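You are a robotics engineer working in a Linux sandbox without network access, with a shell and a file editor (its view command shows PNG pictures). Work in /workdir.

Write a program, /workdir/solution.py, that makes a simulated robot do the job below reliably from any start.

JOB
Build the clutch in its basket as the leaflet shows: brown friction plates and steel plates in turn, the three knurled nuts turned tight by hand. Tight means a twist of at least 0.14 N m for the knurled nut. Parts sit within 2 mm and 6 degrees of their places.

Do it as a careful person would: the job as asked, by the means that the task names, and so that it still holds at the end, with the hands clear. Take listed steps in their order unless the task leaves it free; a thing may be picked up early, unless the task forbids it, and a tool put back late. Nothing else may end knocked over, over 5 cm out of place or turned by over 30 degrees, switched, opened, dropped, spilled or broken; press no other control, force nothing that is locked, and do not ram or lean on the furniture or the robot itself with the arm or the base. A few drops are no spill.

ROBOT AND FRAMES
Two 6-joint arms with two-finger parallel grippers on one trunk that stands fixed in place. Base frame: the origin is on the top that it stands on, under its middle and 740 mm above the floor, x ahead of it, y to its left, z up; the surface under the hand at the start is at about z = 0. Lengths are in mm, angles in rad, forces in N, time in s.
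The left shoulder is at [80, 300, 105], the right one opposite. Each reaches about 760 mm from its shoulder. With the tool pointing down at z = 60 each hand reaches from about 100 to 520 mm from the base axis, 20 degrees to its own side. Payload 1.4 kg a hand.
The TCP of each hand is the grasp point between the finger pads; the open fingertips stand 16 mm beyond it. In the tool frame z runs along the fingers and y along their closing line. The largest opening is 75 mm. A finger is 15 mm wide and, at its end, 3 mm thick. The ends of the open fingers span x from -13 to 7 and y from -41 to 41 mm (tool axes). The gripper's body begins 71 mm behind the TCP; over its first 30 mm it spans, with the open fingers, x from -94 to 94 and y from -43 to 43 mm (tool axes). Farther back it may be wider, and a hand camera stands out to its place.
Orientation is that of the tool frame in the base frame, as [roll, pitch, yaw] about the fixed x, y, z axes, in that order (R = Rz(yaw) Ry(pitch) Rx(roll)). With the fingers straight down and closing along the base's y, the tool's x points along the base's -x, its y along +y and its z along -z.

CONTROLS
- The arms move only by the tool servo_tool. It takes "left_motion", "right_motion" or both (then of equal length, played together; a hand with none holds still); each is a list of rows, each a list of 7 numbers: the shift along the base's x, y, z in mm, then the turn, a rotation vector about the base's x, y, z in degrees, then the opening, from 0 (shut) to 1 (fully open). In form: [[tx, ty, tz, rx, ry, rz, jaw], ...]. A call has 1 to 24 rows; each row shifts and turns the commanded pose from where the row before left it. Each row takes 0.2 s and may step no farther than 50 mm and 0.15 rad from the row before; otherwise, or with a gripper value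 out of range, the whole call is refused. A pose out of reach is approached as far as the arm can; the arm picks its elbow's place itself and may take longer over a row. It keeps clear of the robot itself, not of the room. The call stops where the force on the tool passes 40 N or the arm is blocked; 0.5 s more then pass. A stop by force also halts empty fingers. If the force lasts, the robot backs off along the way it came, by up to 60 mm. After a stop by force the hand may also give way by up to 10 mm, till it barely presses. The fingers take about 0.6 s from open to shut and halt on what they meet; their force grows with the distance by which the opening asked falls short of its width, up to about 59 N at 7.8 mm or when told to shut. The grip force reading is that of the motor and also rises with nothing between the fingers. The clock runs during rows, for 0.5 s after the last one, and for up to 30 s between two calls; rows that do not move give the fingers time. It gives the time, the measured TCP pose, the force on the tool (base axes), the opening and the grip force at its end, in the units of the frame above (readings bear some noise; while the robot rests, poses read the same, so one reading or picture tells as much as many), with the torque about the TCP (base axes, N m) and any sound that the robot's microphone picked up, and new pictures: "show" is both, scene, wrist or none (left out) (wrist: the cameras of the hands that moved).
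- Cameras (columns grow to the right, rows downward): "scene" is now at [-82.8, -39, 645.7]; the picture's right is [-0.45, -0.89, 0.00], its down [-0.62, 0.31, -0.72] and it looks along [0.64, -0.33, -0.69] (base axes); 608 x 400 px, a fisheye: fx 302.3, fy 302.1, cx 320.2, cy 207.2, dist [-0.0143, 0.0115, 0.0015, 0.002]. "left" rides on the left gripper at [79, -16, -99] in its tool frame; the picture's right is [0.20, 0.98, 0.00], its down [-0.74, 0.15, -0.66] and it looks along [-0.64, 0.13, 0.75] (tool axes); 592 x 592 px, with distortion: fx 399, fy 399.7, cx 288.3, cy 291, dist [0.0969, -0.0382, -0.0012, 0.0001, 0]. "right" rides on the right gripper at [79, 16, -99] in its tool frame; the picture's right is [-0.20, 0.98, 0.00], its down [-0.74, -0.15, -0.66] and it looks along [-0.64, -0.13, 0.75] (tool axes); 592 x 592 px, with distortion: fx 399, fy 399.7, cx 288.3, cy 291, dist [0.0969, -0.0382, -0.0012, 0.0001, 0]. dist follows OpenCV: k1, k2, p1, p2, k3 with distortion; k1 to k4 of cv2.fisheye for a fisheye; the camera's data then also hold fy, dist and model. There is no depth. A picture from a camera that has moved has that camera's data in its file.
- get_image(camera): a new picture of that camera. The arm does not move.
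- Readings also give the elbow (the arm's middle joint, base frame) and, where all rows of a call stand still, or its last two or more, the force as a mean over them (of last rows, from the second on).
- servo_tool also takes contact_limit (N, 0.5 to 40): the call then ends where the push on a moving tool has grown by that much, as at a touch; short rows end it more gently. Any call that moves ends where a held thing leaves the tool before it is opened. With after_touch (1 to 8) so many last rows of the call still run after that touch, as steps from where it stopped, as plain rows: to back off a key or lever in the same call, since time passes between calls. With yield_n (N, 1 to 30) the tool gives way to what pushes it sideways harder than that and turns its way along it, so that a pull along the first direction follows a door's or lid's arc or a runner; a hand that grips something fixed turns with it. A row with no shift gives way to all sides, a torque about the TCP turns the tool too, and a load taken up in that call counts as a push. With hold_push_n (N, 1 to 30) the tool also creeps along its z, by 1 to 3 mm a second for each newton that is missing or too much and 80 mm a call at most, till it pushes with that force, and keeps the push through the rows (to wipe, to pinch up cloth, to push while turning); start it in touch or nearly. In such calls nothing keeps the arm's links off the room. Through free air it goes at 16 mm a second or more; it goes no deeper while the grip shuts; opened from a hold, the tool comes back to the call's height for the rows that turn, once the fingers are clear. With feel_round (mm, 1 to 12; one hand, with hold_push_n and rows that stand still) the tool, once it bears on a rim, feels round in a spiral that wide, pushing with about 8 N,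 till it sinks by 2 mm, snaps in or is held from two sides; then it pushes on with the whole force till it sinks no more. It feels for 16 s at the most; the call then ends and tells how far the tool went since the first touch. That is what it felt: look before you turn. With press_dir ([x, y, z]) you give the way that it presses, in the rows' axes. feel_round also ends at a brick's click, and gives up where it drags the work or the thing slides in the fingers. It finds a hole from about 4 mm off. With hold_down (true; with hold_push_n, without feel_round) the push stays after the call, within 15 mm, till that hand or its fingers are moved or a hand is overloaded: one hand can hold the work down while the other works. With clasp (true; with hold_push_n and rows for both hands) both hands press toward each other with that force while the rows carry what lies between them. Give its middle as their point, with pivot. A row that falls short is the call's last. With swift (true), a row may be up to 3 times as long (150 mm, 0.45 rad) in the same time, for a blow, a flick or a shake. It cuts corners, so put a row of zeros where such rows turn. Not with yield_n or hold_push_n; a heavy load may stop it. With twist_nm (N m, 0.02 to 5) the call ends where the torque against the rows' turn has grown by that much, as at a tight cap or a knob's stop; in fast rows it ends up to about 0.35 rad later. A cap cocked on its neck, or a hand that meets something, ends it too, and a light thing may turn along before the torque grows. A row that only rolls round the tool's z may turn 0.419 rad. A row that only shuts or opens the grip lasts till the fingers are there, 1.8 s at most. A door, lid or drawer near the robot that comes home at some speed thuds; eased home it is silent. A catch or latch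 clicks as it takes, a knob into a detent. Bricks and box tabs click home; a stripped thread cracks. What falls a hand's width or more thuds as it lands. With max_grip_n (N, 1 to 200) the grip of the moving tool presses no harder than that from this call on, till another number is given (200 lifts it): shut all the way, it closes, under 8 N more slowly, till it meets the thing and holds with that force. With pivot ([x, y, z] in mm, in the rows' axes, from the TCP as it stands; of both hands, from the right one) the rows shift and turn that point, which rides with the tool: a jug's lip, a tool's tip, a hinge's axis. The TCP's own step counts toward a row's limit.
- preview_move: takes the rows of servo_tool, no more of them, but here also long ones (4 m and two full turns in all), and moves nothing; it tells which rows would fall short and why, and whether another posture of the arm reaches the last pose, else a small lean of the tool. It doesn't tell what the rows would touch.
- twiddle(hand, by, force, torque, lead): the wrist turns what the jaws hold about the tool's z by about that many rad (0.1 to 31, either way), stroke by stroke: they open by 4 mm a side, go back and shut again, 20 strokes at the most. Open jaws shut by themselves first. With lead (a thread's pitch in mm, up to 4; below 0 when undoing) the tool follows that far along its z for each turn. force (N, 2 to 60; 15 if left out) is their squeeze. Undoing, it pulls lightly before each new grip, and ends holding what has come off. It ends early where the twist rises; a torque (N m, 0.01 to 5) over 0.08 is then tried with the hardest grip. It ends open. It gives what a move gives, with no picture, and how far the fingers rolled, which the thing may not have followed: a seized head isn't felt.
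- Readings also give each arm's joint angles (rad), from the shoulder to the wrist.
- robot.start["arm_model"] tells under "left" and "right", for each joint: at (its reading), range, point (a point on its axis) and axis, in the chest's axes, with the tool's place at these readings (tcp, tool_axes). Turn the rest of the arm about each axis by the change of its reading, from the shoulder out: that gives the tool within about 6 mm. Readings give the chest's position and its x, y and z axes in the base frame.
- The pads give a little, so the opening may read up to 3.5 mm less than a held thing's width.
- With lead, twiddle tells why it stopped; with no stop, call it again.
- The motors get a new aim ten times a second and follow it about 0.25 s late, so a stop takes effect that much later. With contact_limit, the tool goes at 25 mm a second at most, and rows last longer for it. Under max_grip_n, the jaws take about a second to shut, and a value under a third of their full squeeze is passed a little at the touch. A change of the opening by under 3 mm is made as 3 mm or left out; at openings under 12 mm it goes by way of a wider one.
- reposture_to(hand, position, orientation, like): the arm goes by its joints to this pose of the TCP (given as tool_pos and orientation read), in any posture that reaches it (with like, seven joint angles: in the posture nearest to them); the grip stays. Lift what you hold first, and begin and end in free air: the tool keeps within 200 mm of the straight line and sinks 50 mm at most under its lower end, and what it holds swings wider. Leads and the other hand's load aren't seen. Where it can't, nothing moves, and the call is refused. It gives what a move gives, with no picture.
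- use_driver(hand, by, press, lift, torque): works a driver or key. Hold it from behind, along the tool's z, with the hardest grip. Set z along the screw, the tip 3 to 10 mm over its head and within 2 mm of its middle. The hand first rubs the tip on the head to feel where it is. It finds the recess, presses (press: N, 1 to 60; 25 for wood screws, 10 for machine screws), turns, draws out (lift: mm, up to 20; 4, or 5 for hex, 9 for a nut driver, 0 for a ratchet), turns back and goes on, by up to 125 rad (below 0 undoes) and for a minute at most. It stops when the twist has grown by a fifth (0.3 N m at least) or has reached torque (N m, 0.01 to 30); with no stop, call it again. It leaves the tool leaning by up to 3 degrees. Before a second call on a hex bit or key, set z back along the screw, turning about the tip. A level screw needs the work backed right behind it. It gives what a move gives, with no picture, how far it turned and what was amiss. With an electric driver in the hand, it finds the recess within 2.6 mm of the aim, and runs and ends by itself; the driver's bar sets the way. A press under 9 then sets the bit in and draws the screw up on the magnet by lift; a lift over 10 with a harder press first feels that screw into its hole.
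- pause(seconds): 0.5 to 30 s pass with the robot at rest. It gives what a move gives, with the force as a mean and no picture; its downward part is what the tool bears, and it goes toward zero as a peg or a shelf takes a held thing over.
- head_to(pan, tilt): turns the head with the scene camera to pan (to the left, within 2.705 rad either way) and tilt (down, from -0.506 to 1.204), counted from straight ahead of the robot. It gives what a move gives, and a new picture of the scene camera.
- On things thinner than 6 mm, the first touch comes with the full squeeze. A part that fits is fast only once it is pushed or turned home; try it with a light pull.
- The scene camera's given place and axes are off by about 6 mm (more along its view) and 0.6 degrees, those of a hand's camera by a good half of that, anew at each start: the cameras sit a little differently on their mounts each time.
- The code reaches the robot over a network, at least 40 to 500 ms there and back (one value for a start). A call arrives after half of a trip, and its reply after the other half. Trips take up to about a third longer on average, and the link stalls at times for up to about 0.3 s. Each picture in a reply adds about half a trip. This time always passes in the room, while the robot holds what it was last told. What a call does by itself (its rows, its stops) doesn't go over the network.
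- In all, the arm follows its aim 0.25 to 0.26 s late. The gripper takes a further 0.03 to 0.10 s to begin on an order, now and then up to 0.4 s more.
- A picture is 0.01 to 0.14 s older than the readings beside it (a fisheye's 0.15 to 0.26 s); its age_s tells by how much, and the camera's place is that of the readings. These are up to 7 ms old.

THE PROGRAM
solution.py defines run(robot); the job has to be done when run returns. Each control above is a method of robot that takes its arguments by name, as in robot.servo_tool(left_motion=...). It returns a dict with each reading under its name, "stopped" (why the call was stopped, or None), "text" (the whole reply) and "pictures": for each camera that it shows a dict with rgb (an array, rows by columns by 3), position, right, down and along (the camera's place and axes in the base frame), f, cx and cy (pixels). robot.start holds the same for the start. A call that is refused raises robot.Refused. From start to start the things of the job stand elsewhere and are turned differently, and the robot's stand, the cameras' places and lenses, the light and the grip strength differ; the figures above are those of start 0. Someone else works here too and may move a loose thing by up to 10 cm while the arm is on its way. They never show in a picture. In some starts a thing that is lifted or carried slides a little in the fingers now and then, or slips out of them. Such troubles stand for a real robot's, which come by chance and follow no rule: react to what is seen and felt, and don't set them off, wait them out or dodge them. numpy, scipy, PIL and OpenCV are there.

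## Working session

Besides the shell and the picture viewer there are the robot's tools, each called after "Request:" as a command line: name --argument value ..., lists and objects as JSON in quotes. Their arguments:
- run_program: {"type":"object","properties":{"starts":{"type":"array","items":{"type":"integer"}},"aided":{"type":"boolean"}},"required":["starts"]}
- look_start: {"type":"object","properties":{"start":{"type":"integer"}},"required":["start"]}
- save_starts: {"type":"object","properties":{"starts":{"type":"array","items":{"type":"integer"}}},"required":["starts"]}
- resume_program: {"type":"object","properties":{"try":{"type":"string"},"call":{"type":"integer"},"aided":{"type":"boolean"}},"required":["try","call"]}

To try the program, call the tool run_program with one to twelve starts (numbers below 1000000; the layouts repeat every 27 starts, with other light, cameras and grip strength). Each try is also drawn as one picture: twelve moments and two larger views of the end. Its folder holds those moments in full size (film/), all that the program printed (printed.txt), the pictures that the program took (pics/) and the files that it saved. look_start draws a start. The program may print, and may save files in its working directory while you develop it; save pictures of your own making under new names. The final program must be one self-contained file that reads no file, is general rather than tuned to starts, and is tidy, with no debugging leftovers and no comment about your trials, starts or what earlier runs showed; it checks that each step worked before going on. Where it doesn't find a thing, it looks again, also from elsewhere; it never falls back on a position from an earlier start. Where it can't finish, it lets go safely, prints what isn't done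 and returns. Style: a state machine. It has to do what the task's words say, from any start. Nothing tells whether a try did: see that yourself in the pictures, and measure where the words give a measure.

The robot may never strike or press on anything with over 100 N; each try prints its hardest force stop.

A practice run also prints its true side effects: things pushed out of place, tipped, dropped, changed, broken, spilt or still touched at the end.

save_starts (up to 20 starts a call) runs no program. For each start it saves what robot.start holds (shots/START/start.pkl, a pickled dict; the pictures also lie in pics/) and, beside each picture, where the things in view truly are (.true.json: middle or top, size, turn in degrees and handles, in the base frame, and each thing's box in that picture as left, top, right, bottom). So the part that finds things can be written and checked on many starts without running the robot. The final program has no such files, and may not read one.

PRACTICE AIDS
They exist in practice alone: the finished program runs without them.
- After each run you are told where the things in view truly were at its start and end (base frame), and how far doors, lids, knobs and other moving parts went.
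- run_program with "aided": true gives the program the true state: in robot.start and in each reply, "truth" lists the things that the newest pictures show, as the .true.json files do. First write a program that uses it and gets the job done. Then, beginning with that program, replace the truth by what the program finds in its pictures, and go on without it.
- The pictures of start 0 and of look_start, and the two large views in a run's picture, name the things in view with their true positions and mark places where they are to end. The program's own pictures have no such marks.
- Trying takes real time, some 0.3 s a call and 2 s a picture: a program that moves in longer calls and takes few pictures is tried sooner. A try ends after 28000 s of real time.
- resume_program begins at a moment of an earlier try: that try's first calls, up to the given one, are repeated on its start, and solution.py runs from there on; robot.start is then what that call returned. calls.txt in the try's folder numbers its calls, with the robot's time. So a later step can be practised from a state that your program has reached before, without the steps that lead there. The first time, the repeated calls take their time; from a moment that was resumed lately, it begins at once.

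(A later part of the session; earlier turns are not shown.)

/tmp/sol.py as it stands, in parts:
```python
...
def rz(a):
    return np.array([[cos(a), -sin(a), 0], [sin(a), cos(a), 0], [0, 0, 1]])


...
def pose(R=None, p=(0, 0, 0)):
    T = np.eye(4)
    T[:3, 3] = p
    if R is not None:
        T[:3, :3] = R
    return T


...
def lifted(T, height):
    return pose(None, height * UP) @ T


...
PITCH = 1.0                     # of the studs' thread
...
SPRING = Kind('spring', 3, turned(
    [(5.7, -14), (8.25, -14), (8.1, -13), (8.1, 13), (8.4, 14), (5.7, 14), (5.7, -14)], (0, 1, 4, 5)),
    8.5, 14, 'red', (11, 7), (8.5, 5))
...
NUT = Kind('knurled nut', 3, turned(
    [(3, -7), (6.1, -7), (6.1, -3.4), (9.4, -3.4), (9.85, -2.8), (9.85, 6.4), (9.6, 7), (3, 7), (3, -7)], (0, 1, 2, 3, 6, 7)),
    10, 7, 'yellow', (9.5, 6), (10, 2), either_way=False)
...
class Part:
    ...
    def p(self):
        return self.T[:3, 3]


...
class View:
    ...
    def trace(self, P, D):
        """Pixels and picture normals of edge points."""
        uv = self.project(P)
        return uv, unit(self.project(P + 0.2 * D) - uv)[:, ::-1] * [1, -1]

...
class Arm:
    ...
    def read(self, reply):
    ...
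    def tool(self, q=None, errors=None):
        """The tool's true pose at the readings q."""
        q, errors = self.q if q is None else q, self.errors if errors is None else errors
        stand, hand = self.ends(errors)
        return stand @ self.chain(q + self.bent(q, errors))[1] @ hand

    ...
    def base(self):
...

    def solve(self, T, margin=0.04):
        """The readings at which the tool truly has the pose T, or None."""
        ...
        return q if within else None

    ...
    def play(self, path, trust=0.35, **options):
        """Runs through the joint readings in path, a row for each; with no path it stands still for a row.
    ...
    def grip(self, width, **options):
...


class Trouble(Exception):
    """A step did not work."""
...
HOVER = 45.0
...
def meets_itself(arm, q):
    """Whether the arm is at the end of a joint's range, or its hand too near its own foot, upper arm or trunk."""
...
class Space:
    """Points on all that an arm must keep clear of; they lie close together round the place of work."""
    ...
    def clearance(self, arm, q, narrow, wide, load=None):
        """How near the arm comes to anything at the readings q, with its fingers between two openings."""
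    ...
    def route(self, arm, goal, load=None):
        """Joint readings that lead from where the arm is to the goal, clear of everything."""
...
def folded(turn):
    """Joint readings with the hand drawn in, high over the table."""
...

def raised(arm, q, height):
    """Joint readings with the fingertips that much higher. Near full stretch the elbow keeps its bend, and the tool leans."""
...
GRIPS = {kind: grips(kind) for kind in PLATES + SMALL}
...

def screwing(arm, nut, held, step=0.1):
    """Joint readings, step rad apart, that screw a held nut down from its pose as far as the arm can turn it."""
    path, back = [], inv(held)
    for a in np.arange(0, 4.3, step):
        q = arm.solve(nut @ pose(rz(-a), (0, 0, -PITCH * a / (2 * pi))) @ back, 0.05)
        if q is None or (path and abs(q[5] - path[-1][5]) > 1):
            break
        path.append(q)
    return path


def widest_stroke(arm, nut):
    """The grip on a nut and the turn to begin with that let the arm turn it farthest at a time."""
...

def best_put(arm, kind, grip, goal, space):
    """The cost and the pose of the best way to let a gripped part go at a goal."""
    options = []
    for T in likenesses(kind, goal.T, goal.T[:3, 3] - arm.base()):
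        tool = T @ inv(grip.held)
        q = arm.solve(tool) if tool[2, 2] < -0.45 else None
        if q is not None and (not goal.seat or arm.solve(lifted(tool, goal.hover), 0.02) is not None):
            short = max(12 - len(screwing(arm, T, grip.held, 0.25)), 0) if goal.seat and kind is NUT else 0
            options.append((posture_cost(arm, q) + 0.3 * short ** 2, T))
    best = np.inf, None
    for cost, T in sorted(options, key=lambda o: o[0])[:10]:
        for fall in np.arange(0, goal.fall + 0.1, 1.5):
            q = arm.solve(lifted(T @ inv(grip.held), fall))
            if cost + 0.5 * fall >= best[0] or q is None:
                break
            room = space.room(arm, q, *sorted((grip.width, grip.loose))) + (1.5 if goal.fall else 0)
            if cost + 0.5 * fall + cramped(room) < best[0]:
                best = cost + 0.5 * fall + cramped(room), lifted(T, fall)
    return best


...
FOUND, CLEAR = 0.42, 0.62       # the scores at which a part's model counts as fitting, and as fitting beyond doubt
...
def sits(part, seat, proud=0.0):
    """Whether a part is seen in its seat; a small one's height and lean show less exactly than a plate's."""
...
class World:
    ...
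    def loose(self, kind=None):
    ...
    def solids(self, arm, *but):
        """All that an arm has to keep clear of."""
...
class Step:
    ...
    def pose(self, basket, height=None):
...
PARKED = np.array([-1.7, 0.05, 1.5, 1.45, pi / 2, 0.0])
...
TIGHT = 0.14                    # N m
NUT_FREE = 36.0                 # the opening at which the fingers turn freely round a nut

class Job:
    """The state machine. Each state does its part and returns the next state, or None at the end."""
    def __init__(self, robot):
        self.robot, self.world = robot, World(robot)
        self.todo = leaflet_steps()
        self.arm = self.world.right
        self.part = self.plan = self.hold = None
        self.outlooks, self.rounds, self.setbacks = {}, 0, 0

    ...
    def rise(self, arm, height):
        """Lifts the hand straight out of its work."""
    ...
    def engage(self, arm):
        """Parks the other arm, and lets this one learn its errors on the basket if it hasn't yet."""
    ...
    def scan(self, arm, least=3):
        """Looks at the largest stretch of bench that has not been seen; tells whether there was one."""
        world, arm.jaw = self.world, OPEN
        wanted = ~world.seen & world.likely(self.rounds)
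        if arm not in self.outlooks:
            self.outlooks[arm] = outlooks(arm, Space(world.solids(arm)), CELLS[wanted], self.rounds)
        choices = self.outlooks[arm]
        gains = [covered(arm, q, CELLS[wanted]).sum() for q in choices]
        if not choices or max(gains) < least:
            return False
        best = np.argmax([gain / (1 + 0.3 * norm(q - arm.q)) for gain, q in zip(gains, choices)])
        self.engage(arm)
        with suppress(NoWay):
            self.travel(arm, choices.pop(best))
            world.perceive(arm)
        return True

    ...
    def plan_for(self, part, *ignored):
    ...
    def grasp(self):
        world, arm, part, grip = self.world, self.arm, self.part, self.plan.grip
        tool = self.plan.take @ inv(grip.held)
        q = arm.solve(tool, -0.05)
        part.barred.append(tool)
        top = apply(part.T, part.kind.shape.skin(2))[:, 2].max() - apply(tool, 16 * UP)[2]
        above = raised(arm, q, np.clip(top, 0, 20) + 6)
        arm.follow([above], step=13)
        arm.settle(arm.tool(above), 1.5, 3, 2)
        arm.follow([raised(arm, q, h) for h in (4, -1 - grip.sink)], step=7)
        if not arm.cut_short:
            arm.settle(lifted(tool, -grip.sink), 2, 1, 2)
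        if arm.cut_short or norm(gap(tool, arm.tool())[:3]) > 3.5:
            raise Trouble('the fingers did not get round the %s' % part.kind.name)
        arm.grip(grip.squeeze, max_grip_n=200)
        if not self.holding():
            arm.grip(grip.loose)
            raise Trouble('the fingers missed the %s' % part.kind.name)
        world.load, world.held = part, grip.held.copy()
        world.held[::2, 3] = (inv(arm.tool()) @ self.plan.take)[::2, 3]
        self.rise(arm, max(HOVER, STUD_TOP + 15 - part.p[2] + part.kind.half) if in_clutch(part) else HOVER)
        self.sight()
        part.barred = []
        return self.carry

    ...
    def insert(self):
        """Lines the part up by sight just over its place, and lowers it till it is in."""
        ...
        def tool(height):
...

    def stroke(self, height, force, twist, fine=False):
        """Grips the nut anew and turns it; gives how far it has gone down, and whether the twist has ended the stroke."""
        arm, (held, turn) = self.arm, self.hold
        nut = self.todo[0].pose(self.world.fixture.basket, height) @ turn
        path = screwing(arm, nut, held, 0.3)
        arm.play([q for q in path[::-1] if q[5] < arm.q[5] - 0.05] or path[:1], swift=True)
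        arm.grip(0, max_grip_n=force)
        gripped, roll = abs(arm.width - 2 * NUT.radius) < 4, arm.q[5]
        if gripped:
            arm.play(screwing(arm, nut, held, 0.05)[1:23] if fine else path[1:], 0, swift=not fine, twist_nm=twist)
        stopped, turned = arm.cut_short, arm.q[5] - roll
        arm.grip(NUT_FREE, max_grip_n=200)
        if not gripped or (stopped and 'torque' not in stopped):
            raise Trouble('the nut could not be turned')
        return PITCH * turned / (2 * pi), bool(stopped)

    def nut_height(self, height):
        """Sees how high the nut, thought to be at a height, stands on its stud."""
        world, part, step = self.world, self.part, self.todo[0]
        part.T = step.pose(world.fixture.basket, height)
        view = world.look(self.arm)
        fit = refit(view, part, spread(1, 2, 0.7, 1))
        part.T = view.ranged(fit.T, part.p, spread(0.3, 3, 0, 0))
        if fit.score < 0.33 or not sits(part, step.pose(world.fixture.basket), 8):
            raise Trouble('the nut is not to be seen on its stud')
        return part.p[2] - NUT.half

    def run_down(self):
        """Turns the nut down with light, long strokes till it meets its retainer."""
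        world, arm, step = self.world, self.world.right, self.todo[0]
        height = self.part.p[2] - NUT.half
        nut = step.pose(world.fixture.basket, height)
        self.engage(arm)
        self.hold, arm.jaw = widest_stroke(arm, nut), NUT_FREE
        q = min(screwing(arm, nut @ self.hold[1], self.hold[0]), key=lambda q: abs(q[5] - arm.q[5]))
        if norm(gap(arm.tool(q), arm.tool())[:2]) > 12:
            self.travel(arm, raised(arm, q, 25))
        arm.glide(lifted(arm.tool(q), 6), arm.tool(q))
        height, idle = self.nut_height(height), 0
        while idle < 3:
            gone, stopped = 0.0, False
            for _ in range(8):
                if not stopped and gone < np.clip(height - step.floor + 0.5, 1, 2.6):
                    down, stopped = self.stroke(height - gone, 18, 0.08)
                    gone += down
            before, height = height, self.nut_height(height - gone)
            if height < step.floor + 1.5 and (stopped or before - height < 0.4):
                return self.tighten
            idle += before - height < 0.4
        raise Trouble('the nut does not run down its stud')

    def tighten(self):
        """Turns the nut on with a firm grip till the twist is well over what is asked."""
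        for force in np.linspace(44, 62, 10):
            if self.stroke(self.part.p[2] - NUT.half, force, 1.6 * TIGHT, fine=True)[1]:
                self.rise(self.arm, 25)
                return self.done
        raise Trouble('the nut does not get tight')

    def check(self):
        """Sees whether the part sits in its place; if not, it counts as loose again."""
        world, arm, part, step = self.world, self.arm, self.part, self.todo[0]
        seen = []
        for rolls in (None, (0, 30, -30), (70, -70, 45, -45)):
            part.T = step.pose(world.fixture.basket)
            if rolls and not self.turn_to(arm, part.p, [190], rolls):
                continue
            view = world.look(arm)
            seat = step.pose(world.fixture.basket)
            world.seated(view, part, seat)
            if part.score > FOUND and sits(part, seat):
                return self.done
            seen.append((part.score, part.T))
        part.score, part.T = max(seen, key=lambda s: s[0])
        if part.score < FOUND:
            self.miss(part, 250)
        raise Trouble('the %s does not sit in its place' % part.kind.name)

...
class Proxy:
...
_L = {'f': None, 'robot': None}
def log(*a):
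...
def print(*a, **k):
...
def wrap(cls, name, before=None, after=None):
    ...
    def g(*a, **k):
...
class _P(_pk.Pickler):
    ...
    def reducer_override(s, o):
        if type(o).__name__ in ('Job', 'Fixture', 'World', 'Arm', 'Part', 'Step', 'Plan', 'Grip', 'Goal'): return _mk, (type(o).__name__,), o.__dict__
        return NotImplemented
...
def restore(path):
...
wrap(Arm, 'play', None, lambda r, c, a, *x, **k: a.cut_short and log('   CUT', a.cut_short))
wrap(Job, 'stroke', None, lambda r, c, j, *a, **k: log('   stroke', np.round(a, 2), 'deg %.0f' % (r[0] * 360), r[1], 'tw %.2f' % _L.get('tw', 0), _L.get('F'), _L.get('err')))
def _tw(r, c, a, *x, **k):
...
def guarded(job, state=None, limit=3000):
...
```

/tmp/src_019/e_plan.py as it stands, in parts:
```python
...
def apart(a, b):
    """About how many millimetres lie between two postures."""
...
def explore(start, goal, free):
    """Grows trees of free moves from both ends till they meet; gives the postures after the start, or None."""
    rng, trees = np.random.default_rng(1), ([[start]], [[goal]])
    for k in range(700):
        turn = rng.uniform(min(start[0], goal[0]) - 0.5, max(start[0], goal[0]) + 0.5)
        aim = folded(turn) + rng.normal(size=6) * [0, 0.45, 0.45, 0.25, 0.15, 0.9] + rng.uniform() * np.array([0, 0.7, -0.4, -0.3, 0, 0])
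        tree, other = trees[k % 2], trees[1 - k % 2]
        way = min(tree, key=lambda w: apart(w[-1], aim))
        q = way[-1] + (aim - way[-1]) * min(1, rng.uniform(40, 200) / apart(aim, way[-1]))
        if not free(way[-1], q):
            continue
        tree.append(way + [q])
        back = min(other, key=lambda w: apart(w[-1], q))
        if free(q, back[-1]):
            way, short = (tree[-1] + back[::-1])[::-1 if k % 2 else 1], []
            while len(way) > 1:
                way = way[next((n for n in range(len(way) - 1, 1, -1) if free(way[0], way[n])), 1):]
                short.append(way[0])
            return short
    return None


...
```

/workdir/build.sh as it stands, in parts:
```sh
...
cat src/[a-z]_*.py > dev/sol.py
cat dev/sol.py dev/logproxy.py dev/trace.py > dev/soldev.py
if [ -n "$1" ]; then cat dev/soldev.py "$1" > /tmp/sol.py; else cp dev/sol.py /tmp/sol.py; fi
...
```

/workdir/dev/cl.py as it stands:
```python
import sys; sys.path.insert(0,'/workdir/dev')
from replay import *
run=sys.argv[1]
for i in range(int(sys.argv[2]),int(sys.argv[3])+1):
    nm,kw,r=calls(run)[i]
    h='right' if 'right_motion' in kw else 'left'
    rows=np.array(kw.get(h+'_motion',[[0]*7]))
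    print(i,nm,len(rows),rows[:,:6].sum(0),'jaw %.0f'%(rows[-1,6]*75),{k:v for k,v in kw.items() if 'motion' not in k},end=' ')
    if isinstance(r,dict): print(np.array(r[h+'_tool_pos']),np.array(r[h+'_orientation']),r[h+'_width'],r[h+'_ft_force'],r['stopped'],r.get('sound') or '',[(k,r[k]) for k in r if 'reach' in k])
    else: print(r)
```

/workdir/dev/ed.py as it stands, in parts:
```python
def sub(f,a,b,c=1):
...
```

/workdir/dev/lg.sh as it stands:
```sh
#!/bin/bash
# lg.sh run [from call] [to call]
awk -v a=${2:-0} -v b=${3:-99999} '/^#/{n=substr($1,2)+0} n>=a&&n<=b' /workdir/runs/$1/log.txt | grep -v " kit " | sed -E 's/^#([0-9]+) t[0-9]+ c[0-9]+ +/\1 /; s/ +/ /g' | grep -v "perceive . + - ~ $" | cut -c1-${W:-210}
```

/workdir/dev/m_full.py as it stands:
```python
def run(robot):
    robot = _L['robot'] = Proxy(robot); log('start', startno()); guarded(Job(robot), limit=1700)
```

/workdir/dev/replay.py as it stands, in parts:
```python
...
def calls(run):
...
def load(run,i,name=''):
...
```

```bash
cd /workdir; cat dev/around.sh; W=200 dev/around.sh 020_start129 "does not get tight" 1 22 14
```

```text
#!/bin/bash
# around.sh RUN "pattern" [k-th] [before] [after]
n=$(grep "$2" /workdir/runs/$1/log.txt | sed -n "${3:-1}p" | cut -d# -f2 | cut -d' ' -f1)
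/workdir/dev/lg.sh $1 $((n-${4:-8})) $((n+${5:-3}))
534 stroke [93.34 52. 0.22] deg 0 False tw 0.05 [-0.5 0. 0.1] 
538 stroke [93.34 54. 0.22] deg 0 False tw 0.03 [0.1 0.7 1.1] 
542 stroke [93.34 56. 0.22] deg 0 False tw 0.01 [-0.1 -0.4 0.3] 
546 stroke [93.34 58. 0.22] deg 0 False tw 0.02 [-1.1 -0.1 -0.6] 
550 stroke [93.34 60. 0.22] deg 0 False tw 0.04 [0.6 0.4 0.1] 
554 stroke [93.34 62. 0.22] deg 0 False tw 0.02 [-1.5 -0.2 0.3] 
554 !! TROUBLE the nut does not get tight
554 == recover 
555 == choose todo2
555 == inspect nut(-12.6,23.2,100.3 t1 y-1)s2.0TRUE none 
555 plan nut(-12.6,23.2,100.3 t1 y-1)s2.0 r cost 0.2 slant 0 w20 held [ 0.5 0. 13.5] q [ 0.83 0.28 1.53 1.26 1.55 -0. ] -> seat (-12.7,23.2,107.3 t0 y93)
557 == run_down 
559 nut_height 93.4 -> 93.4 0.61 (-12.6,23.2,100.4 t1 y-1) TRUE none turn -1.4
563 stroke [93.37 18. 0.08] deg 0 False tw 0.01 [-0.1 -0.9 -0.1] 
567 stroke [93.37 18. 0.08] deg 0 False tw -0.03 [ 0.4 -0.4 0.4] 
```

```bash
cd /workdir && W=200 dev/around.sh 020_start113 "does not run down" 1 50 25
```

```text
713 stroke [94.67 18. 0.08] deg 0 False tw -0.03 [-1.8 0.9 -0.5] 
717 stroke [94.67 18. 0.08] deg 0 False tw 0.00 [-1.3 0.4 -0.1] 
721 stroke [94.67 18. 0.08] deg 0 False tw 0.00 [-1.4 0.5 -0.9] 
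725 stroke [94.67 18. 0.08] deg 0 False tw -0.03 [-1.3 0.6 -0.4] 
729 stroke [94.67 18. 0.08] deg 0 False tw -0.02 [-0.6 -0.1 -0.1] 
730 nut_height 94.7 -> 94.8 0.63 (-13.6,-22.7,101.8 t1 y-1) TRUE none turn -0.8
734 stroke [94.8 18. 0.08] deg 0 False tw -0.00 [1.8 0. 1. ] 
738 stroke [94.8 18. 0.08] deg 0 False tw -0.01 [-0.2 0.9 -0.4] 
742 stroke [94.8 18. 0.08] deg 0 False tw -0.01 [-0.7 -0.3 0. ] 
746 stroke [94.8 18. 0.08] deg 0 False tw 0.01 [-1.2 -0.7 -0.1] 
750 stroke [94.8 18. 0.08] deg 0 False tw -0.08 [-1.4 0.1 0. ] 
754 stroke [94.8 18. 0.08] deg 0 False tw -0.02 [-0.3 -0.7 0.4] 
758 stroke [94.8 18. 0.08] deg 0 False tw -0.02 [-0.1 0.4 0.5] 
762 stroke [94.8 18. 0.08] deg 0 False tw -0.01 [ 0.8 0.6 -0.4] 
763 nut_height 94.8 -> 94.7 0.63 (-13.6,-22.7,101.7 t1 y-1) TRUE none turn -0.6
763 !! TROUBLE the nut does not run down its stud
763 == recover 
764 == choose todo1
764 == inspect nut(-13.6,-22.7,101.7 t1 y-1)s2.5TRUE none 
764 plan nut(-13.6,-22.7,101.7 t1 y-1)s2.5 r cost 0.3 slant 0 w20 held [ 0.5 0. 13.5] q [ 0.15 0.49 1.25 1.34 1.57 -0.02] -> seat (-13.5,-22.8,107.3 t0 y9)
766 == run_down 
768 nut_height 94.7 -> 95.0 0.58 (-13.4,-22.7,102.0 t1 y-1) TRUE none turn -0.6
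772 stroke [94.97 18. 0.08] deg 209 False tw 0.11 [-3.4 -0.7 -0.4] [0.1 -0.6 1.5|-0.1 -0.3 -0.5]
776 stroke [94.39 18. 0.08] deg 209 False tw 0.12 [5.4 0.2 3.1] [-0.1 0.4 0.3|0.4 -0.2 -0.3]
779 CUT stopped in row 10 (right hand): the torque grew by the amount asked; the commanded pose is now the measured one
780 stroke [93.8 18. 0.08] deg 136 True tw -0.04 [-2. -0.1 0.2] [-0.4 1.5 3.8|5.4 0.1 -77.5]
781 nut_height 93.4 -> 93.2 0.59 (-13.4,-22.8,100.2 t1 y-1) TRUE none turn -0.6
781 == tighten 
784 CUT stopped in row 12 (right hand): the torque grew by the amount asked; the commanded pose is now the measured one
785 stroke [93.15 44. 0.22] deg 29 True tw 0.00 [2. 1.6 1.4] [-0.2 -1.0 -1.3|2.0 0.3 -34.0]
```

```bash
cd /workdir && W=220 dev/lg.sh 020_start118 352 372; python dev/cl.py 020_start118 355 362 | cut -c1-300; python - <<'E'
import sys,glob; sys.path.insert(0,'/workdir/dev')
from replay import *
for d in sorted(glob.glob('/workdir/runs/020*')+glob.glob('/workdir/runs/019*')):
    C=calls(d.split('/')[-1]); g=[c[2]['right_grip_force'] for c in C if isinstance(c[2],dict) and c[1].get('max_grip_n')==200 and 'right_motion' in c[1] and c[1]['right_motion'][-1][6]==0]
    print(d[-12:], np.round(np.median(g),1), end='; ')
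E
```

```text
354 weigh True 0.60 [-0.1 0.1 -0.1|-0.9 2.2 0.1] part (25.9,-0.4,105.4 t1 y-146) w18.5 F [-4.2 0.1 -6.4] TRUE(26.9,-0.0,106.0 t0 y-113 z[99.0, 113.0])
357 == run_down 
359 nut_height 97.8 -> 98.7 0.65 (26.4,0.0,105.7 t1 y0) TRUE none turn 0.0
360 == recover 
361 == choose todo3
361 == inspect nut(26.4,0.0,105.7 t1 y0)s2.2TRUE none 
361 plan nut(26.4,0.0,105.7 t1 y0)s2.2 r cost 8.0 slant 0 w20 held [ 0.5 0. 13.5] q [ 0.34 0.55 1.15 1.43 1.53 -0.93] -> seat (26.4,0.0,107.3 t0 y90)
363 perceive r + - ~ nut(187.8,-122.4,7.0 t1 y1)s1.1
363 == run_down 
365 nut_height 98.7 -> 99.0 0.61 (26.5,-0.1,106.0 t1 y-0) TRUE none turn -0.1
369 stroke [98.96 18. 0.08] deg 98 False tw 0.13 [-12. -3.6 0.1] [-0.5 0.7 1.3|0.1 -0.1 -0.4]
355 servo_tool 1 [-1.21  0.46 -5.33 -0.18  0.1   0.09] jaw 0 {} [ 436.7 -198.1  120.2] [-3.13  0.05  1.34] 18.5 [-2.8, -1.5, -1.3] None  []
356 servo_tool 1 [0. 0. 0. 0. 0. 0.] jaw 36 {} [ 436.1 -198.3  119.9] [-3.13  0.05  1.34] 36.5 [1.0, 0.2, 0.6] None  []
357 servo_tool 3 [ 0.01 -0.02  9.99 -0.    0.    0.  ] jaw 36 {} [ 435.4 -198.6  128.5] [-3.13  0.05  1.34] 36.5 [-1.8, -0.2, -0.8] None  []
358 servo_tool 3 [ 0.93 -1.43 -7.99  6.14 -2.19 -3.03] jaw 36 {} [ 436.1 -199.3  121.4] [-3.14 -0.05  1.29] 36.5 [-1.0, 0.1, -0.1] None  []
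359 servo_tool 1 [0. 0. 0. 0. 0. 0.] jaw 36 {'show': 'wrist'} [ 436.  -199.2  121.5] [-3.14 -0.05  1.29] 36.5 [1.6, 0.3, 0.4] None  []
360 servo_tool 7 [ -2.66  -1.11  -2.21  -2.31 -12.56 234.25] jaw 36 {'swift': True} row 1 steps farther than a row can; nothing moved
361 servo_tool 3 [ 0.01 -0.02 13.   -0.    0.   -0.  ] jaw 36 {} [ 435.8 -199.2  135.1] [ 3.14 -0.05  1.29] 36.5 [-2.9, 0.2, -2.9] None  []
362 servo_tool 23 [ -4.56  -0.42  27.74 -11.08 -18.43 177.37] jaw 29 {} [ 433. -201.  165.] [-3.04  0.12 -1.87] 29.5 [5.6, 2.4, 3.7] None  []
019_start100 59.1; 019_start104 55.0; 019_start109 56.9; /019_start85 56.0; /019_start88 56.0; /019_start89 60.0; /019_start90 55.1; /019_start92 55.0; /019_start93 54.0; /019_start95 52.0; /019_start96 50.0; /019_start97 57.9; 020_start108 58.9; 020_start110 50.9; 020_start111 60.1; 020_start113 55.0; 020_start114 51.8; 020_start118 58.0; 020_start121 52.1; 020_start125 58.0; 020_start126 55.0; 020_start128 55.8; 020_start129 56.9; 020_start130 57.2; 
```

```bash
cd /workdir && for r in 118 113 129; do echo "-- $r"; grep -a "stroke\|run_down" runs/020_start$r/log.txt | awk '{ if ($4=="==") printf "\n| "; else { for(i=1;i<=NF;i++) if($i=="deg") printf "%s%s ", $(i+1), ($(i+2)=="True"?"T":"") } }'; echo; done; for d in runs/019_* runs/020_*; do echo -n "$d "; grep -a -c "deg 0 " $d/log.txt; done | grep -v " 0$"
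```

```text
-- 118

| 
| 98 210 211 210 210 210 211 210 210 208T 60 10T 
| 208 208 208 208 209 209 208 209 208 55T 26T 
| 227 227 227 228 228 228 227 227 227 21T 53T 
-- 113

| 210 210 210 210 210 210 210 210 209 43T 22T 
| 208 208 208 208 208 208 208 209 208 208 79T 48T 
| 227 227 227 227 227 227 -0 0 0 0 0 0 0 0 0 0 0 0 0 0 -0 0 0 0 0 0 0 0 0 0 0 0 0 0 0 0 0 
| 209 209 136T 29T 
-- 129

| 207 207 207 208 208 207 208 208 207 19T 18T 
| 224 225 225 225 225 225 225 225 95T -0 -0 -0 -0 0 0 0 0 0 0 
| 0 0 -0 0 0 0 0 0 21T 
| 223 223 223 223 223 223 223 223 223 20T 29T 
runs/020_start113 29
runs/020_start129 13
```

```bash
cd /workdir && W=190 dev/around.sh 020_start114 "finds no free way" 1 8 30 | head -70
```

```text
254 weigh True 0.62 [0.1 -0.1 0.1|0.3 0.7 0.0] part (0.0,0.9,93.8 t1 y-0) w13.7 F [-0.7 0.5 0.7] TRUE(0.0,1.0,93.0 t1 y54 z[83.0, 104.0])
256 weigh True 0.62 [0.2 -0.3 0.1|1.7 1.4 0.2] part (-0.5,0.2,81.7 t3 y-0) w13.7 F [1. 0.3 3.4] TRUE(0.0,0.0,81.0 t1 y54 z[71.0, 91.0])
257 grip 24 -> 24.6 tool (1.7,0.5,97.6 t172 y180)
258 == check 
259 seated pin 0.61 n0 (-0.1,0.4,80.3 t1 y0) off [-0.1 0.4 -0.4|-0.1 1.4 -0.0] TRUE(0.0,0.0,81.0 t0 y54 z[71.0, 91.0]) turn 0.0
259 == choose todo9
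259 == inspect spr(-193.8,399.5,13.9 t0 y-0)s1.9TRUE(-194.0,400.0,14.0 t0 y76 z[0.0, 28.0]) 
259 plan spr(-193.8,399.5,13.9 t0 y-0)s1.9 r cost 0.7 slant 0 w17 held [ 0.5 0. 19. ] q [1.39 0.57 1.42 1.11 1.54 1.22] -> seat (26.4,0.0,74.5 t0 y-0)
262 perceive r + spr(-105.7,421.2,14.0 t0 y-0)s1.5 spr(33.1,450.4,8.4 t90 y99)s0.6 - spr(39.9,444.8,13.9 t1 y1)s1.2 spr(-193.8,399.5,13.9 t0 y-0)s1.9 ~ 
262 == choose todo9
262 == inspect spr(185.3,2.7,13.8 t0 y-1)s1.0TRUE(185.0,2.0,14.0 t0 y148 z[0.0, 28.0]) 
262 plan spr(185.3,2.7,13.8 t0 y-1)s1.0 r cost 0.7 slant 0 w17 held [ 0.5 0. 19. ] q [ 0.1 0.63 1.36 1.13 1.57 -1.19] -> seat (26.4,0.0,74.5 t0 y-0)
262 !! TROUBLE the right arm finds no free way
262 == recover 
262 == choose todo9
262 == inspect spr(-105.7,421.2,14.0 t0 y-0)s1.5TRUE(-106.0,421.0,14.0 t0 y76 z[0.0, 28.0]) 
262 plan spr(-105.7,421.2,14.0 t0 y-0)s1.5 r cost 0.0 slant 0 w17 held [ 0.5 0. 19. ] q [1.26 0.89 0.89 1.33 1.54 0.25] -> seat (26.4,0.0,74.5 t0 y-0)
262 !! TROUBLE the right arm finds no free way
262 == recover 
262 == choose todo9
262 == inspect spr(185.3,2.7,13.8 t0 y-1)s1.0TRUE(185.0,2.0,14.0 t0 y148 z[0.0, 28.0]) 
262 plan spr(185.3,2.7,13.8 t0 y-1)s1.0 r cost 0.7 slant 0 w17 held [ 0.5 0. 19. ] q [ 0.1 0.63 1.36 1.13 1.57 -1.19] -> seat (26.4,0.0,74.5 t0 y-0)
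262 !! TROUBLE the right arm finds no free way
262 == recover 
262 == choose todo9
262 == inspect spr(-105.7,421.2,14.0 t0 y-0)s1.5TRUE(-106.0,421.0,14.0 t0 y76 z[0.0, 28.0]) 
262 plan spr(-105.7,421.2,14.0 t0 y-0)s1.5 r cost 0.0 slant 0 w17 held [ 0.5 0. 19. ] q [1.26 0.89 0.89 1.33 1.54 0.25] -> seat (26.4,0.0,74.5 t0 y-0)
262 !! TROUBLE the right arm finds no free way
262 == recover 
262 == choose todo9
262 == inspect spr(33.1,450.4,8.4 t90 y99)s0.6TRUE(39.0,445.0,14.0 t0 y123 z[0.0, 28.0]) 
266 perceive l + spr(39.5,444.9,14.0 t0 y0)s2.2 - spr(33.1,450.4,8.4 t90 y99)s0.6 ~ 
266 == choose todo9
266 == inspect spr(39.5,444.9,14.0 t0 y0)s2.2TRUE(39.0,445.0,14.0 t0 y123 z[0.0, 28.0]) 
266 plan spr(39.5,444.9,14.0 t0 y0)s2.2 r cost 8.5 slant 8 w17 held [-1.11 0. 19.58] q [ 1.15 0.92 0.86 1.27 1.67 -1.97] -> seat (26.4,0.0,74.5 t0 y-0)
270 == grasp spr(39.0,445.0,14.0 t0 y0)s2.2TRUE(39.0,445.0,14.0 t0 y123 z[0.0, 28.0]) 
274 grip 0 -> 15.6 tool (37.5,445.7,31.8 t172 y-1)
276 weigh True 0.63 [0.1 -0.1 0.1|0.2 0.3 0.0] part (39.7,446.3,64.0 t1 y180) w15.6 F [-2.5 -3.4 -1.3] TRUE(40.0,446.0,64.0 t1 y123 z[49.0, 78.0])
276 == carry 
278 == insert 
279 weigh True 0.59 [-0.1 -0.0 -0.1|-0.3 -2.0 -0.0] part (28.4,-0.2,128.9 t15 y-0) w15.6 F [2.1 1.2 0.8] TRUE(28.0,0.0,129.0 t15 y-61 z[113.0, 146.0])
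281 weigh True 0.62 [-0.0 0.0 -0.0|0.1 0.1 0.0] part (27.9,0.5,120.8 t0 y-0) w15.6 F [-1.2 -1.2 0.1] TRUE(27.0,0.0,121.0 t1 y-60 z[107.0, 135.0])
283 weigh True 0.63 [-0.0 -0.0 -0.0|-0.2 -0.3 -0.0] part (26.7,0.3,74.7 t1 y-0) w15.6 F [ 1.8 -0.8 2.7] TRUE(26.0,0.0,75.0 t0 y-60 z[61.0, 89.0])
284 grip 26 -> 25.4 tool (28.1,0.8,90.6 t170 y180)
285 == check 
286 seated spr 0.72 n0 (26.7,0.4,75.1 t0 y-0) off [0.3 0.4 0.6|0.0 -0.2 0.0] TRUE(26.0,0.0,75.0 t0 y-60 z[61.0, 89.0]) turn -0.0
286 == choose todo8
286 == inspect spr(185.3,2.7,13.8 t0 y-1)s1.0TRUE(185.0,2.0,14.0 t0 y148 z[0.0, 28.0]) 
286 plan spr(185.3,2.7,13.8 t0 y-1)s1.0 r cost 1.1 slant 0 w17 held [ 0.5 0. 19. ] q [ 0.1 0.63 1.36 1.13 1.57 -1.19] -> seat (-13.2,22.9,74.5 t0 y-54)
288 perceive r + - ret(134.8,214.9,22.0 t0 y-1)s1.8 ~ 
288 == grasp spr(184.9,2.8,13.8 t0 y-1)s2.2TRUE(185.0,2.0,14.0 t0 y148 z[0.0, 28.0]) 
291 grip 0 -> 15.2 tool (185.6,3.3,32.3 t180 y-104)
```

```bash
cd /workdir && W=190 dev/lg.sh 020_start108 50 90 | head -70;  python dev/cl.py 020_start108 60 66 | cut -c1-300
```

```text
50 weigh True 0.70 [-0.0 0.0 0.0|-0.0 -0.0 0.0] part (0.2,0.1,64.2 t0 y-0) w70.3 F [-0.6 -0.1 0.9] TRUE(0.0,0.0,64.0 t0 y-150 z[62.0, 66.0])
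51 grip 61 -> 60.2 tool (-0.3,-0.2,74.8 t180 y-170)
52 == check 
53 seated F 0.65 n0 (-1.0,-0.3,38.2 t0 y-0) off [-1.0 -0.3 0.2|0.0 0.0 -0.1] TRUE(-1.0,0.0,38.0 t0 y-150 z[36.0, 39.0]) turn -0.0
53 == choose todo18
53 == inspect S(30.2,165.2,12.6 t0 y12)s1.4TRUE(30.0,165.0,13.0 t0 y-78 z[12.0, 14.0]) 
53 plan S(30.2,165.2,12.6 t0 y12)s1.4 r cost 1.7 slant 0 w16 held [ 0.5 43. 15.3] q [ 0.68 0.6 1.42 1.12 1.58 -0.04] -> seat (0.0,0.0,60.5 t0 y-0)
55 == grasp S(30.1,165.2,12.9 t0 y12)s2.1TRUE(30.0,165.0,13.0 t0 y-78 z[12.0, 14.0]) 
59 grip 0 -> 14.7 tool (59.0,133.7,25.6 t180 y-138)
61 weigh True 0.62 [-0.2 0.0 -0.3|-0.7 -0.1 -0.3] part (30.5,164.8,52.4 t1 y42) w14.7 F [ 0.5 1.2 -1.8] TRUE(30.0,165.0,52.0 t0 y-78 z[51.0, 54.0])
61 == carry 
62 CUT stopped in row 4 (right hand): the held thing left the tool; the commanded pose is now the measured one
62 !! TROUBLE the right arm did not get through: stopped in row 4 (right hand): the held thing left the tool; the commanded pose is now the measured one
62 == recover 
64 perceive r + S(61.2,157.4,7.2 t8 y15)s1.4 - ~ 
74 == choose todo18
74 == inspect S(30.4,-165.2,12.2 t0 y20)s1.4TRUE(30.0,-165.0,13.0 t0 y-70 z[12.0, 14.0]) 
74 plan S(30.4,-165.2,12.2 t0 y20)s1.4 r cost 1.8 slant 0 w16 held [ 0.5 -43. 15.3] q [-0.1 0.23 1.97 0.95 1.58 0.09] -> seat (0.0,0.0,60.5 t0 y0)
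76 == grasp S(30.1,-165.2,12.8 t0 y20)s2.0TRUE(30.0,-165.0,13.0 t0 y-70 z[12.0, 14.0]) 
79 grip 0 -> 14.7 tool (37.9,-123.3,25.1 t180 y170)
81 weigh True 0.62 [-0.1 -0.4 -0.1|0.7 -0.0 -0.4] part (29.4,-165.8,53.7 t1 y-10) w14.7 F [ 1.4 0.4 -1.4] TRUE(29.0,-166.0,54.0 t1 y-70 z[52.0, 56.0])
81 == carry 
82 == insert 
83 weigh True 0.64 [0.1 0.1 -0.1|0.0 0.2 0.1] part (-0.7,1.6,116.6 t0 y0) w14.7 F [-0.5 -0.7 -0.1] TRUE(-1.0,2.0,117.0 t0 y-60 z[115.0, 118.0])
85 weigh True 0.62 [-0.0 -0.0 0.1|0.0 -0.1 0.0] part (-0.1,1.1,67.0 t0 y0) w14.7 F [-1.4 0.5 0. ] TRUE(0.0,1.0,67.0 t0 y-60 z[66.0, 69.0])
87 weigh True 0.61 [0.1 0.2 -0.3|-0.1 0.2 -0.0] part (-0.5,1.0,61.9 t0 y0) w14.7 F [0.4 0.2 0.4] TRUE(-1.0,1.0,62.0 t0 y-60 z[61.0, 63.0])
88 grip 25 -> 24.8 tool (-1.0,43.5,74.3 t179 y180)
89 == check 
90 seated S 0.70 n0 (0.6,-0.9,39.7 t0 y0) off [0.6 -0.9 -0.8|-0.1 -0.1 0.2] TRUE(0.0,-1.0,40.0 t0 y-60 z[39.0, 41.0]) turn 0.1
90 == choose todo17
90 == inspect F(32.6,302.6,14.0 t0 y46)s1.4TRUE(33.0,303.0,14.0 t0 y-104 z[12.0, 15.0]) 
90 plan F(32.6,302.6,14.0 t0 y46)s1.4 r cost 3.7 slant 8 w69 held [ 1.15 0. 12.78] q [0.95 0.92 0.86 1.31 1.7 1.2 ] -> seat (0.0,0.0,64.0 t0 y0)
60 servo_tool 6 [ 0.15 -0.05 44.99  0.   -0.   -0.  ] jaw 0 {} [348.7 -68.9  65. ] [-3.13 -0.02 -2.42] 14.7 [-0.5, 0.5, -1.5] None  []
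61 servo_tool 1 [0. 0. 0. 0. 0. 0.] jaw 0 {'show': 'wrist'} [348.8 -68.8  65. ] [-3.13 -0.02 -2.42] 14.7 [0.5, 1.2, -1.8] None  []
62 servo_tool 11 [ -59.62 -175.38   58.15    8.13    3.57  -42.08] jaw 0 {} [ 346.  -106.   143.1] [-3.13  0.17 -2.55] 0.0 [1.4, -0.1, 0.1] stopped in row 4 (right hand): the held thing left the tool; the commanded pose is now the measured one  []
63 servo_tool 2 [-42.76  11.96  18.53   1.58  -1.41   5.4 ] jaw 75 {} [303.6 -93.4 161. ] [-3.14  0.21 -2.46] 74.9 [2.9, 2.0, 1.1] None  []
64 servo_tool 1 [0. 0. 0. 0. 0. 0.] jaw 75 {'show': 'wrist'} [303.4 -93.1 160.9] [ 3.14  0.21 -2.46] 74.9 [1.2, 0.3, 1.7] None  []
65 servo_tool 5 [-133.87  -87.02   -0.03   -0.17    0.16    6.76] jaw 75 {} [ 170.8 -181.   162.1] [-3.14  0.2  -2.34] 74.9 [3.0, 2.3, 3.5] None  []
66 servo_tool 1 [0. 0. 0. 0. 0. 0.] jaw 75 {'show': 'wrist'} [ 170.3 -180.6  161.9] [-3.14  0.2  -2.34] 74.9 [1.3, 0.6, 0.5] None  []
```

```bash
cd /workdir && cat dev/replay.py; ls runs/020_start114/snap | grep 026
```

```text
"""Replays a run from a snapshot up to a call, open loop, with the current code: job,view,arm = at(run, call)"""
import sys,glob,pickle; sys.path.insert(0,'/workdir/dev')
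import soldev as S; from soldev import *
from sheet import sheet
_C={}
def calls(run):
    if run not in _C:
        f=open(f'/workdir/runs/{run}/calls.pkl','rb');L=[]
        while True:
            try: L.append(pickle.load(f))
            except Exception: break
        _C.clear();_C[run]=L
    return _C[run]
def reply(run,i):
    r=dict(calls(run)[i][2])
    if r.get('pictures'): r['pictures']={k:{**v,'rgb':cv2.imdecode(v['rgb'],1) if v['rgb'].ndim<3 else v['rgb']} for k,v in r['pictures'].items()}
    return r
class R:
    n=0;last={};Refused=KeyError
    def servo_tool(s,**k): return s.last
def load(run,i,name=''):
    rb=R();S._L.update(robot=rb,path='/tmp/x.txt',keep=True,snap=False)
    f=max(f for f in glob.glob(f'/workdir/runs/{run}/snap/*{name}.pkl') if int(f.split('/')[-1][:4])<i)
    return restore(f),int(f.split('/')[-1][:4]),rb
def at(run,i,name=''):
    """state from the last snapshot before call i; arms' errors followed through the pictures in between"""
    job,n,rb=load(run,i,name);w=job.world;view=None
    for k in range(n+1,i+1):
        nm,kw,r=calls(run)[k]
        if not isinstance(r,dict) or nm!='servo_tool': continue
        arm=w.right if 'right_motion' in kw else w.left;rb.last=reply(run,k);rb.n=k
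        if r.get('pictures'): view=w.look(arm)
        else: arm.read(rb.last)
    return job,view,arm
def truth(run,i):
    r0=calls(run)[0][2];out=[]
    K=next((inv(pose(rz(radians(b['yaw']+90)),(*b['centre'][:2],0))) for c in calls(run) if isinstance(c[2],dict) for b in c[2].get('truth') or [] if 'basket' in b['name']))
    return [(S._SH[t['name']],apply(K,t['centre']),t['tilt'],t['foot_top_z']) for t in calls(run)[i][2].get('truth') or [] if t['name'] in S._SH]
0026_choose.pkl
0262_choose.pkl
0262_recover.pkl
0266_choose.pkl
```

```bash
cd /workdir && python - <<'E'
import sys; sys.path.insert(0,'/workdir/dev')
from replay import *
job,n,rb=load('020_start114',263,'choose'); w=job.world; arm=w.right
print(n,arm.q,arm.width,arm.jaw,arm.tool()[:3,3],w.left.base(),w.left.q, arm.refused)
sp=Space(w.solids(arm))
print('room start',sp.clearance(arm,arm.q,arm.width,arm.jaw),meets_itself(arm,arm.q))
for h in (30,60,100,150):
    q=raised(arm,arm.q,h); print(h,q,sp.clearance(arm,q,26,26),meets_itself(arm,q))
for t in np.linspace(0,1,11):
    q=arm.q+t*(folded(arm.q[0])-arm.q); print(round(t,1),sp.clearance(arm,q,26,26),meets_itself(arm,q))
part=min(w.loose(SPRING),key=lambda p:norm(p.p-[185,3,14]))
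plan=job.plan_for(part); q=arm.solve(plan.take@inv(plan.grip.held),-.05); g=raised(arm,q,HOVER); print(g,sp.clearance(arm,g,26,26))
for a in np.linspace(arm.q[0],g[0],14): print('%.2f'%a,sp.clearance(arm,folded(a),26,26),meets_itself(arm,folded(a)))
for t in np.linspace(0,1,11):
    q=g+t*(folded(g[0])-g); print(round(t,1),sp.clearance(arm,q,26,26),meets_itself(arm,q))
import time;t=time.time()
try: print(sp.route(arm,g))
except NoWay: print('noway',time.time()-t)
print(sp.route(arm,PARKED))
E
```

```text
262 [1.38 0.54 1.29 1.27 1.53 1.21] 24.6 26.0 [-194.87  399.43   78.49] [-233.59  598.47  104.82] [-1.7   0.05  1.5   1.45  1.58  0.  ] []
room start 33.22650924752601 False
30 [1.38 0.55 1.17 1.39 1.53 1.21] 33.425254789103064 False
60 [1.38 0.39 1.29 1.27 1.53 1.21] 23.37504461232809 True
100 [1.38 0.28 1.29 1.25 1.53 1.21] 7.158980605872728 True
150 [1.38 0.15 1.29 1.21 1.53 1.21] -11.289796313705608 True
0.0 33.22650924752601 False
0.1 9.350746622119892 True
0.2 -22.02582645991677 True
0.3 -26.143318221324247 True
0.4 -20.942810782239675 True
0.5 1.6856814553958088 True
0.6 13.145978176323126 True
0.7 27.40917588851039 True
0.8 35.22032828131404 True
0.9 37.48632142993429 True
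1.0 196.87216894892688 True
[ 0.1   0.61  1.21  1.3   1.57 -1.19] 23.497206622146223
1.38 196.87216894892688 True
1.28 197.22046039639287 False
1.19 197.5616839556621 False
1.09 197.89252848251883 False
0.99 198.2097835481645 False
0.89 198.5103705923796 False
0.79 198.7913727970672 False
0.69 199.05006339029316 False
0.59 199.28393210616832 False
0.50 199.4907095438123 False
0.40 199.66838918902639 False
0.30 199.81524688498277 False
0.20 199.9298575629918 False
0.10 200.01110907099587 False
0.0 23.497206622146223 False
0.1 61.95648662268239 False
0.2 117.59434950141069 False
0.3 139.42894819651886 False
0.4 157.91769464862878 False
0.5 173.02096371521571 False
0.6 184.7529422332992 False
0.7 193.17983087081544 False
0.8 198.4171916025992 False
0.9 200.62651636578255 False
1.0 200.01110907099587 False
noway 4.073610544204712
[array([-1.7 ,  0.05,  1.5 ,  1.45,  1.57,  0.  ])]
```

```bash
cd /workdir && python - <<'E'
import sys; sys.path.insert(0,'dev')
from ed import sub
sub('src/e_plan.py','''        way = min(tree, key=lambda w: apart(w[-1], aim))
        q = way[-1] + (aim - way[-1]) * min(1, rng.uniform(40, 200) / apart(aim, way[-1]))
''','''        way = min(tree, key=lambda w: apart(w[-1], aim))
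        aim = np.where(rng.uniform(size=6) < rng.choice([0, 0.6]), way[-1] + 1e-6, aim)
        q = way[-1] + (aim - way[-1]) * min(1, rng.uniform(40, 200) / apart(aim, way[-1]))
''')
sub('src/e_plan.py','''    """Grows trees of free moves from both ends till they meet; gives the postures after the start, or None."""
''','''    """Grows trees of free moves, of all joints or of a few, from both ends till they meet.

    Gives the postures after the start, or None.
    """
''')
E
./build.sh dev/m_full.py; python - <<'E'
import sys; sys.path.insert(0,'/workdir/dev')
from replay import *
job,n,rb=load('020_start114',263,'choose'); w=job.world; arm=w.right
sp=Space(w.solids(arm))
import time
for part in w.loose(SPRING)+w.loose(NUT):
    plan=job.plan_for(part)
    if not plan or plan.arm is not arm: continue
    q=arm.solve(plan.take@inv(plan.grip.held),-.05); g=raised(arm,q,HOVER)
    t=time.time()
    try: print(np.array(sp.route(arm,g)),time.time()-t)
    except NoWay: print('noway',g,time.time()-t)
E
```

```text
[[ 1.1   0.54  1.29  1.27  1.53  1.21]
 [ 0.1   0.61  1.21  1.3   1.57 -1.19]] 0.12101364135742188
[[1.1  0.54 1.29 1.27 1.53 1.21]
 [1.26 0.78 0.89 1.35 1.54 0.25]] 0.0643925666809082
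[[ 1.1   0.54  1.29  1.27  1.53  1.21]
 [ 0.91  0.54  1.46  0.53  1.07 -0.6 ]] 0.08429908752441406
[[1.1  0.54 1.29 1.27 1.53 1.21]
 [0.05 0.43 1.54 1.16 1.57 0.02]] 0.12532615661621094
[[-0.43  0.46  1.12  1.26  1.55  1.04]
 [-0.39  0.75  1.03  1.31  1.56  0.98]] 0.0673668384552002
```

```bash
cd /workdir && python - <<'E'
import sys; sys.path.insert(0,'dev')
from ed import sub
s=open('src/e_plan.py').read()
a=s.index('def screwing('); b=s.index('def best_put(')
s=s[:a]+'''def screwing(arm, nut, held, step=0.1, angle=4.2, margin=0.05):
    """Joint readings, about step rad apart, that screw a held nut down from its pose by an angle, or as far as the arm can."""
    path, back = [], inv(held)
    for a in np.linspace(0, angle, round(angle / step) + 1):
        q = arm.solve(nut @ pose(rz(-a), (0, 0, -PITCH * a / (2 * pi))) @ back, margin)
        if q is None or (path and abs(q[5] - path[-1][5]) > 1):
            break
        path.append(q)
    return path


class Stroke:
    """The way in which an arm turns a nut farthest at a time: the grip, the turn to begin with and the angle."""

    def __init__(self, arm, p):
        def steps(held, turn):
            return len(screwing(arm, pose(turn, p), held, 0.15)) - 1

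        options = product([g for g in GRIPS[NUT] if g.slant < 16 and not g.cost], map(rz, np.arange(0, 2 * pi, 0.15)))
        grip, self.turn = max(options, key=lambda o: steps(lifted(o[0].held, 1.5), o[1]) - o[0].slant / 4)
        self.arm, self.held = arm, lifted(grip.held, 1.5)
        self.angle = 0.15 * max(steps(self.held, self.turn), 0)

    def path(self, p, step):
        """The joint readings for a nut whose middle is at p."""
        path = screwing(self.arm, pose(self.turn, p), self.held, step, self.angle, -0.03)
        if len(path) < 2:
            raise Trouble('the arm cannot turn the nut')
        return path


'''+s[b:]
open('src/e_plan.py','w').write(s)

s=open('src/h_job.py').read()
a=s.index('    def stroke(self, height'); b=s.index('    def nut_height(')
s=s[:a]+'''    def stroke_path(self, height, step):
        return self.stroke.path(self.todo[0].pose(self.world.fixture.basket, height)[:3, 3], step)

    def wind_back(self, height, force=None):
        """Turns the open fingers back round the nut for a new stroke, and shuts them on it if a force is given."""
        arm, path = self.arm, self.stroke_path(height, 0.28)
        arm.play([q for q in path[::-1] if q[5] < arm.q[5] - 0.05] or path[:1], swift=True)
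        if force:
            arm.grip(0, max_grip_n=force)
            if abs(arm.width - 2 * NUT.radius) > 4:
                arm.grip(NUT_FREE, max_grip_n=HARDEST)
                raise Trouble('the fingers missed the nut')

    def spin(self, height):
        """Gives the nut a light, quick stroke; tells how far it has gone down, and whether it has met something."""
        arm = self.arm
        self.wind_back(height, 18)
        roll = arm.q[5]
        arm.play(self.stroke_path(height, 0.3)[1:], 0, swift=True, twist_nm=0.08)
        stopped, turned = arm.cut_short, arm.q[5] - roll
        arm.grip(NUT_FREE, max_grip_n=HARDEST)
        if stopped and 'torque' not in stopped:
            raise Trouble('the nut could not be turned')
        return PITCH * turned / (2 * pi), bool(stopped)

    def twists(self, height, force=None):
        """Makes a stroke in short steps, and gives the twist at the wrist after each."""
        self.wind_back(height, force)
        for q in self.stroke_path(height, 0.15)[1:]:
            self.arm.play([q], 0)
            if self.arm.cut_short:
                self.arm.grip(NUT_FREE)
                raise Trouble('the nut could not be turned')
            yield self.arm.twist

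'''+s[b:]
a=s.index('    def tighten(self):'); b=s.index('    def check(self):')
s=s[:a]+'''    def tighten(self):
        """Turns the nut on with the hardest grip, till the fingers slip on it with well over the twist that is asked."""
        height, borne, tight = self.part.p[2] - NUT.half, [], False
        friction = np.mean(list(islice(self.twists(height), 8)))
        while not tight and len(borne) < 100:
            for twist in self.twists(height, HARDEST):
                borne.append(twist - friction)
                tight = len(borne) >= 12 and np.mean(borne[-8:]) > 1.25 * TIGHT
                if tight:
                    break
            self.arm.grip(NUT_FREE)
        if not tight:
            raise Trouble('the nut does not get tight')
        self.rise(self.arm, 25)
        return self.done

'''+s[b:]
open('src/h_job.py','w').write(s)
sub('src/h_job.py','''        nut = step.pose(world.fixture.basket, height)
        self.engage(arm)
        self.hold, arm.jaw = widest_stroke(arm, nut), NUT_FREE
        q = min(screwing(arm, nut @ self.hold[1], self.hold[0]), key=lambda q: abs(q[5] - arm.q[5]))
''','''        self.engage(arm)
        self.stroke, arm.jaw = Stroke(arm, step.pose(world.fixture.basket, height)[:3, 3]), NUT_FREE
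        q = min(self.stroke_path(height, 0.1), key=lambda q: abs(q[5] - arm.q[5]))
''')
sub('src/h_job.py','down, stopped = self.stroke(height - gone, 18, 0.08)','down, stopped = self.spin(height - gone)')
sub('src/h_job.py','self.part = self.plan = self.hold = None','self.part = self.plan = self.stroke = None')
sub('src/h_job.py','arm.grip(grip.squeeze, max_grip_n=200)','arm.grip(grip.squeeze, max_grip_n=HARDEST)')
sub('src/h_job.py','''NUT_FREE = 36.0 ''','''HARDEST = 200                   # the grip force that stands for no limit
NUT_FREE = 36.0 ''')
sub('src/h_job.py','''            if part.score > FOUND and sits(part, seat):
                return self.done
''','''            if part.score > FOUND and sits(part, seat):
                if part.kind is NUT:
                    print('Not done: a nut is on its stud, but has not been felt to be tight')
                return self.done
''')
sub('dev/trace.py',"wrap(Job, 'stroke', None,","wrap(Job, 'spin', None,")
sub('dev/trace.py',"('Job', 'Fixture', 'World', 'Arm', 'Part', 'Step', 'Plan', 'Grip', 'Goal')","('Job', 'Fixture', 'World', 'Arm', 'Part', 'Step', 'Plan', 'Grip', 'Goal', 'Stroke')")
open('dev/trace.py','a').write('''
_twists = Job.twists
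def _tws(job, height, force=None):
    seen = []
    try:
        for t in _twists(job, height, force): seen.append(t); yield t
    finally: log('   twists', force, 'mean %.3f last8 %.3f' % (np.mean(seen), np.mean(seen[-8:])), np.array(seen), 'g', _L['robot'].last['right_grip_force'], _L['robot'].last.get('sound', ''))
Job.twists = _tws
''')
E
cat > dev/m_tight2.py <<'E'
def run(robot):
    robot = _L['robot'] = Proxy(robot); _L['keep'] = True
    job = restore('/workdir/runs/020_start110/snap/0349_run_down.pkl')
    arm = job.world.right; arm.read(robot.start); arm.aim = arm.reading; arm.jaw = NUT_FREE
    job.part.T = job.todo[0].pose(job.world.fixture.basket, 93.2)
    def yaw():
        t = robot.get_image(camera='scene')['truth']; log('YAW', [(x['name'][:7], x['yaw'], x['centre']) for x in t if ('nut' in x['name'] and x['centre'][2] > 80) or 'basket' in x['name']])
    done = Job.done
    def d(j): yaw(); return done(j)
    Job.done = d
    guarded(job, 'run_down', limit=3000)
E
./build.sh dev/m_tight2.py; python -m pyflakes dev/sol.py 2>/dev/null; grep -n "widest_stroke\|self.hold\b" src/*.py dev/trace.py dev/dry.py
```

```text
(no output)
```

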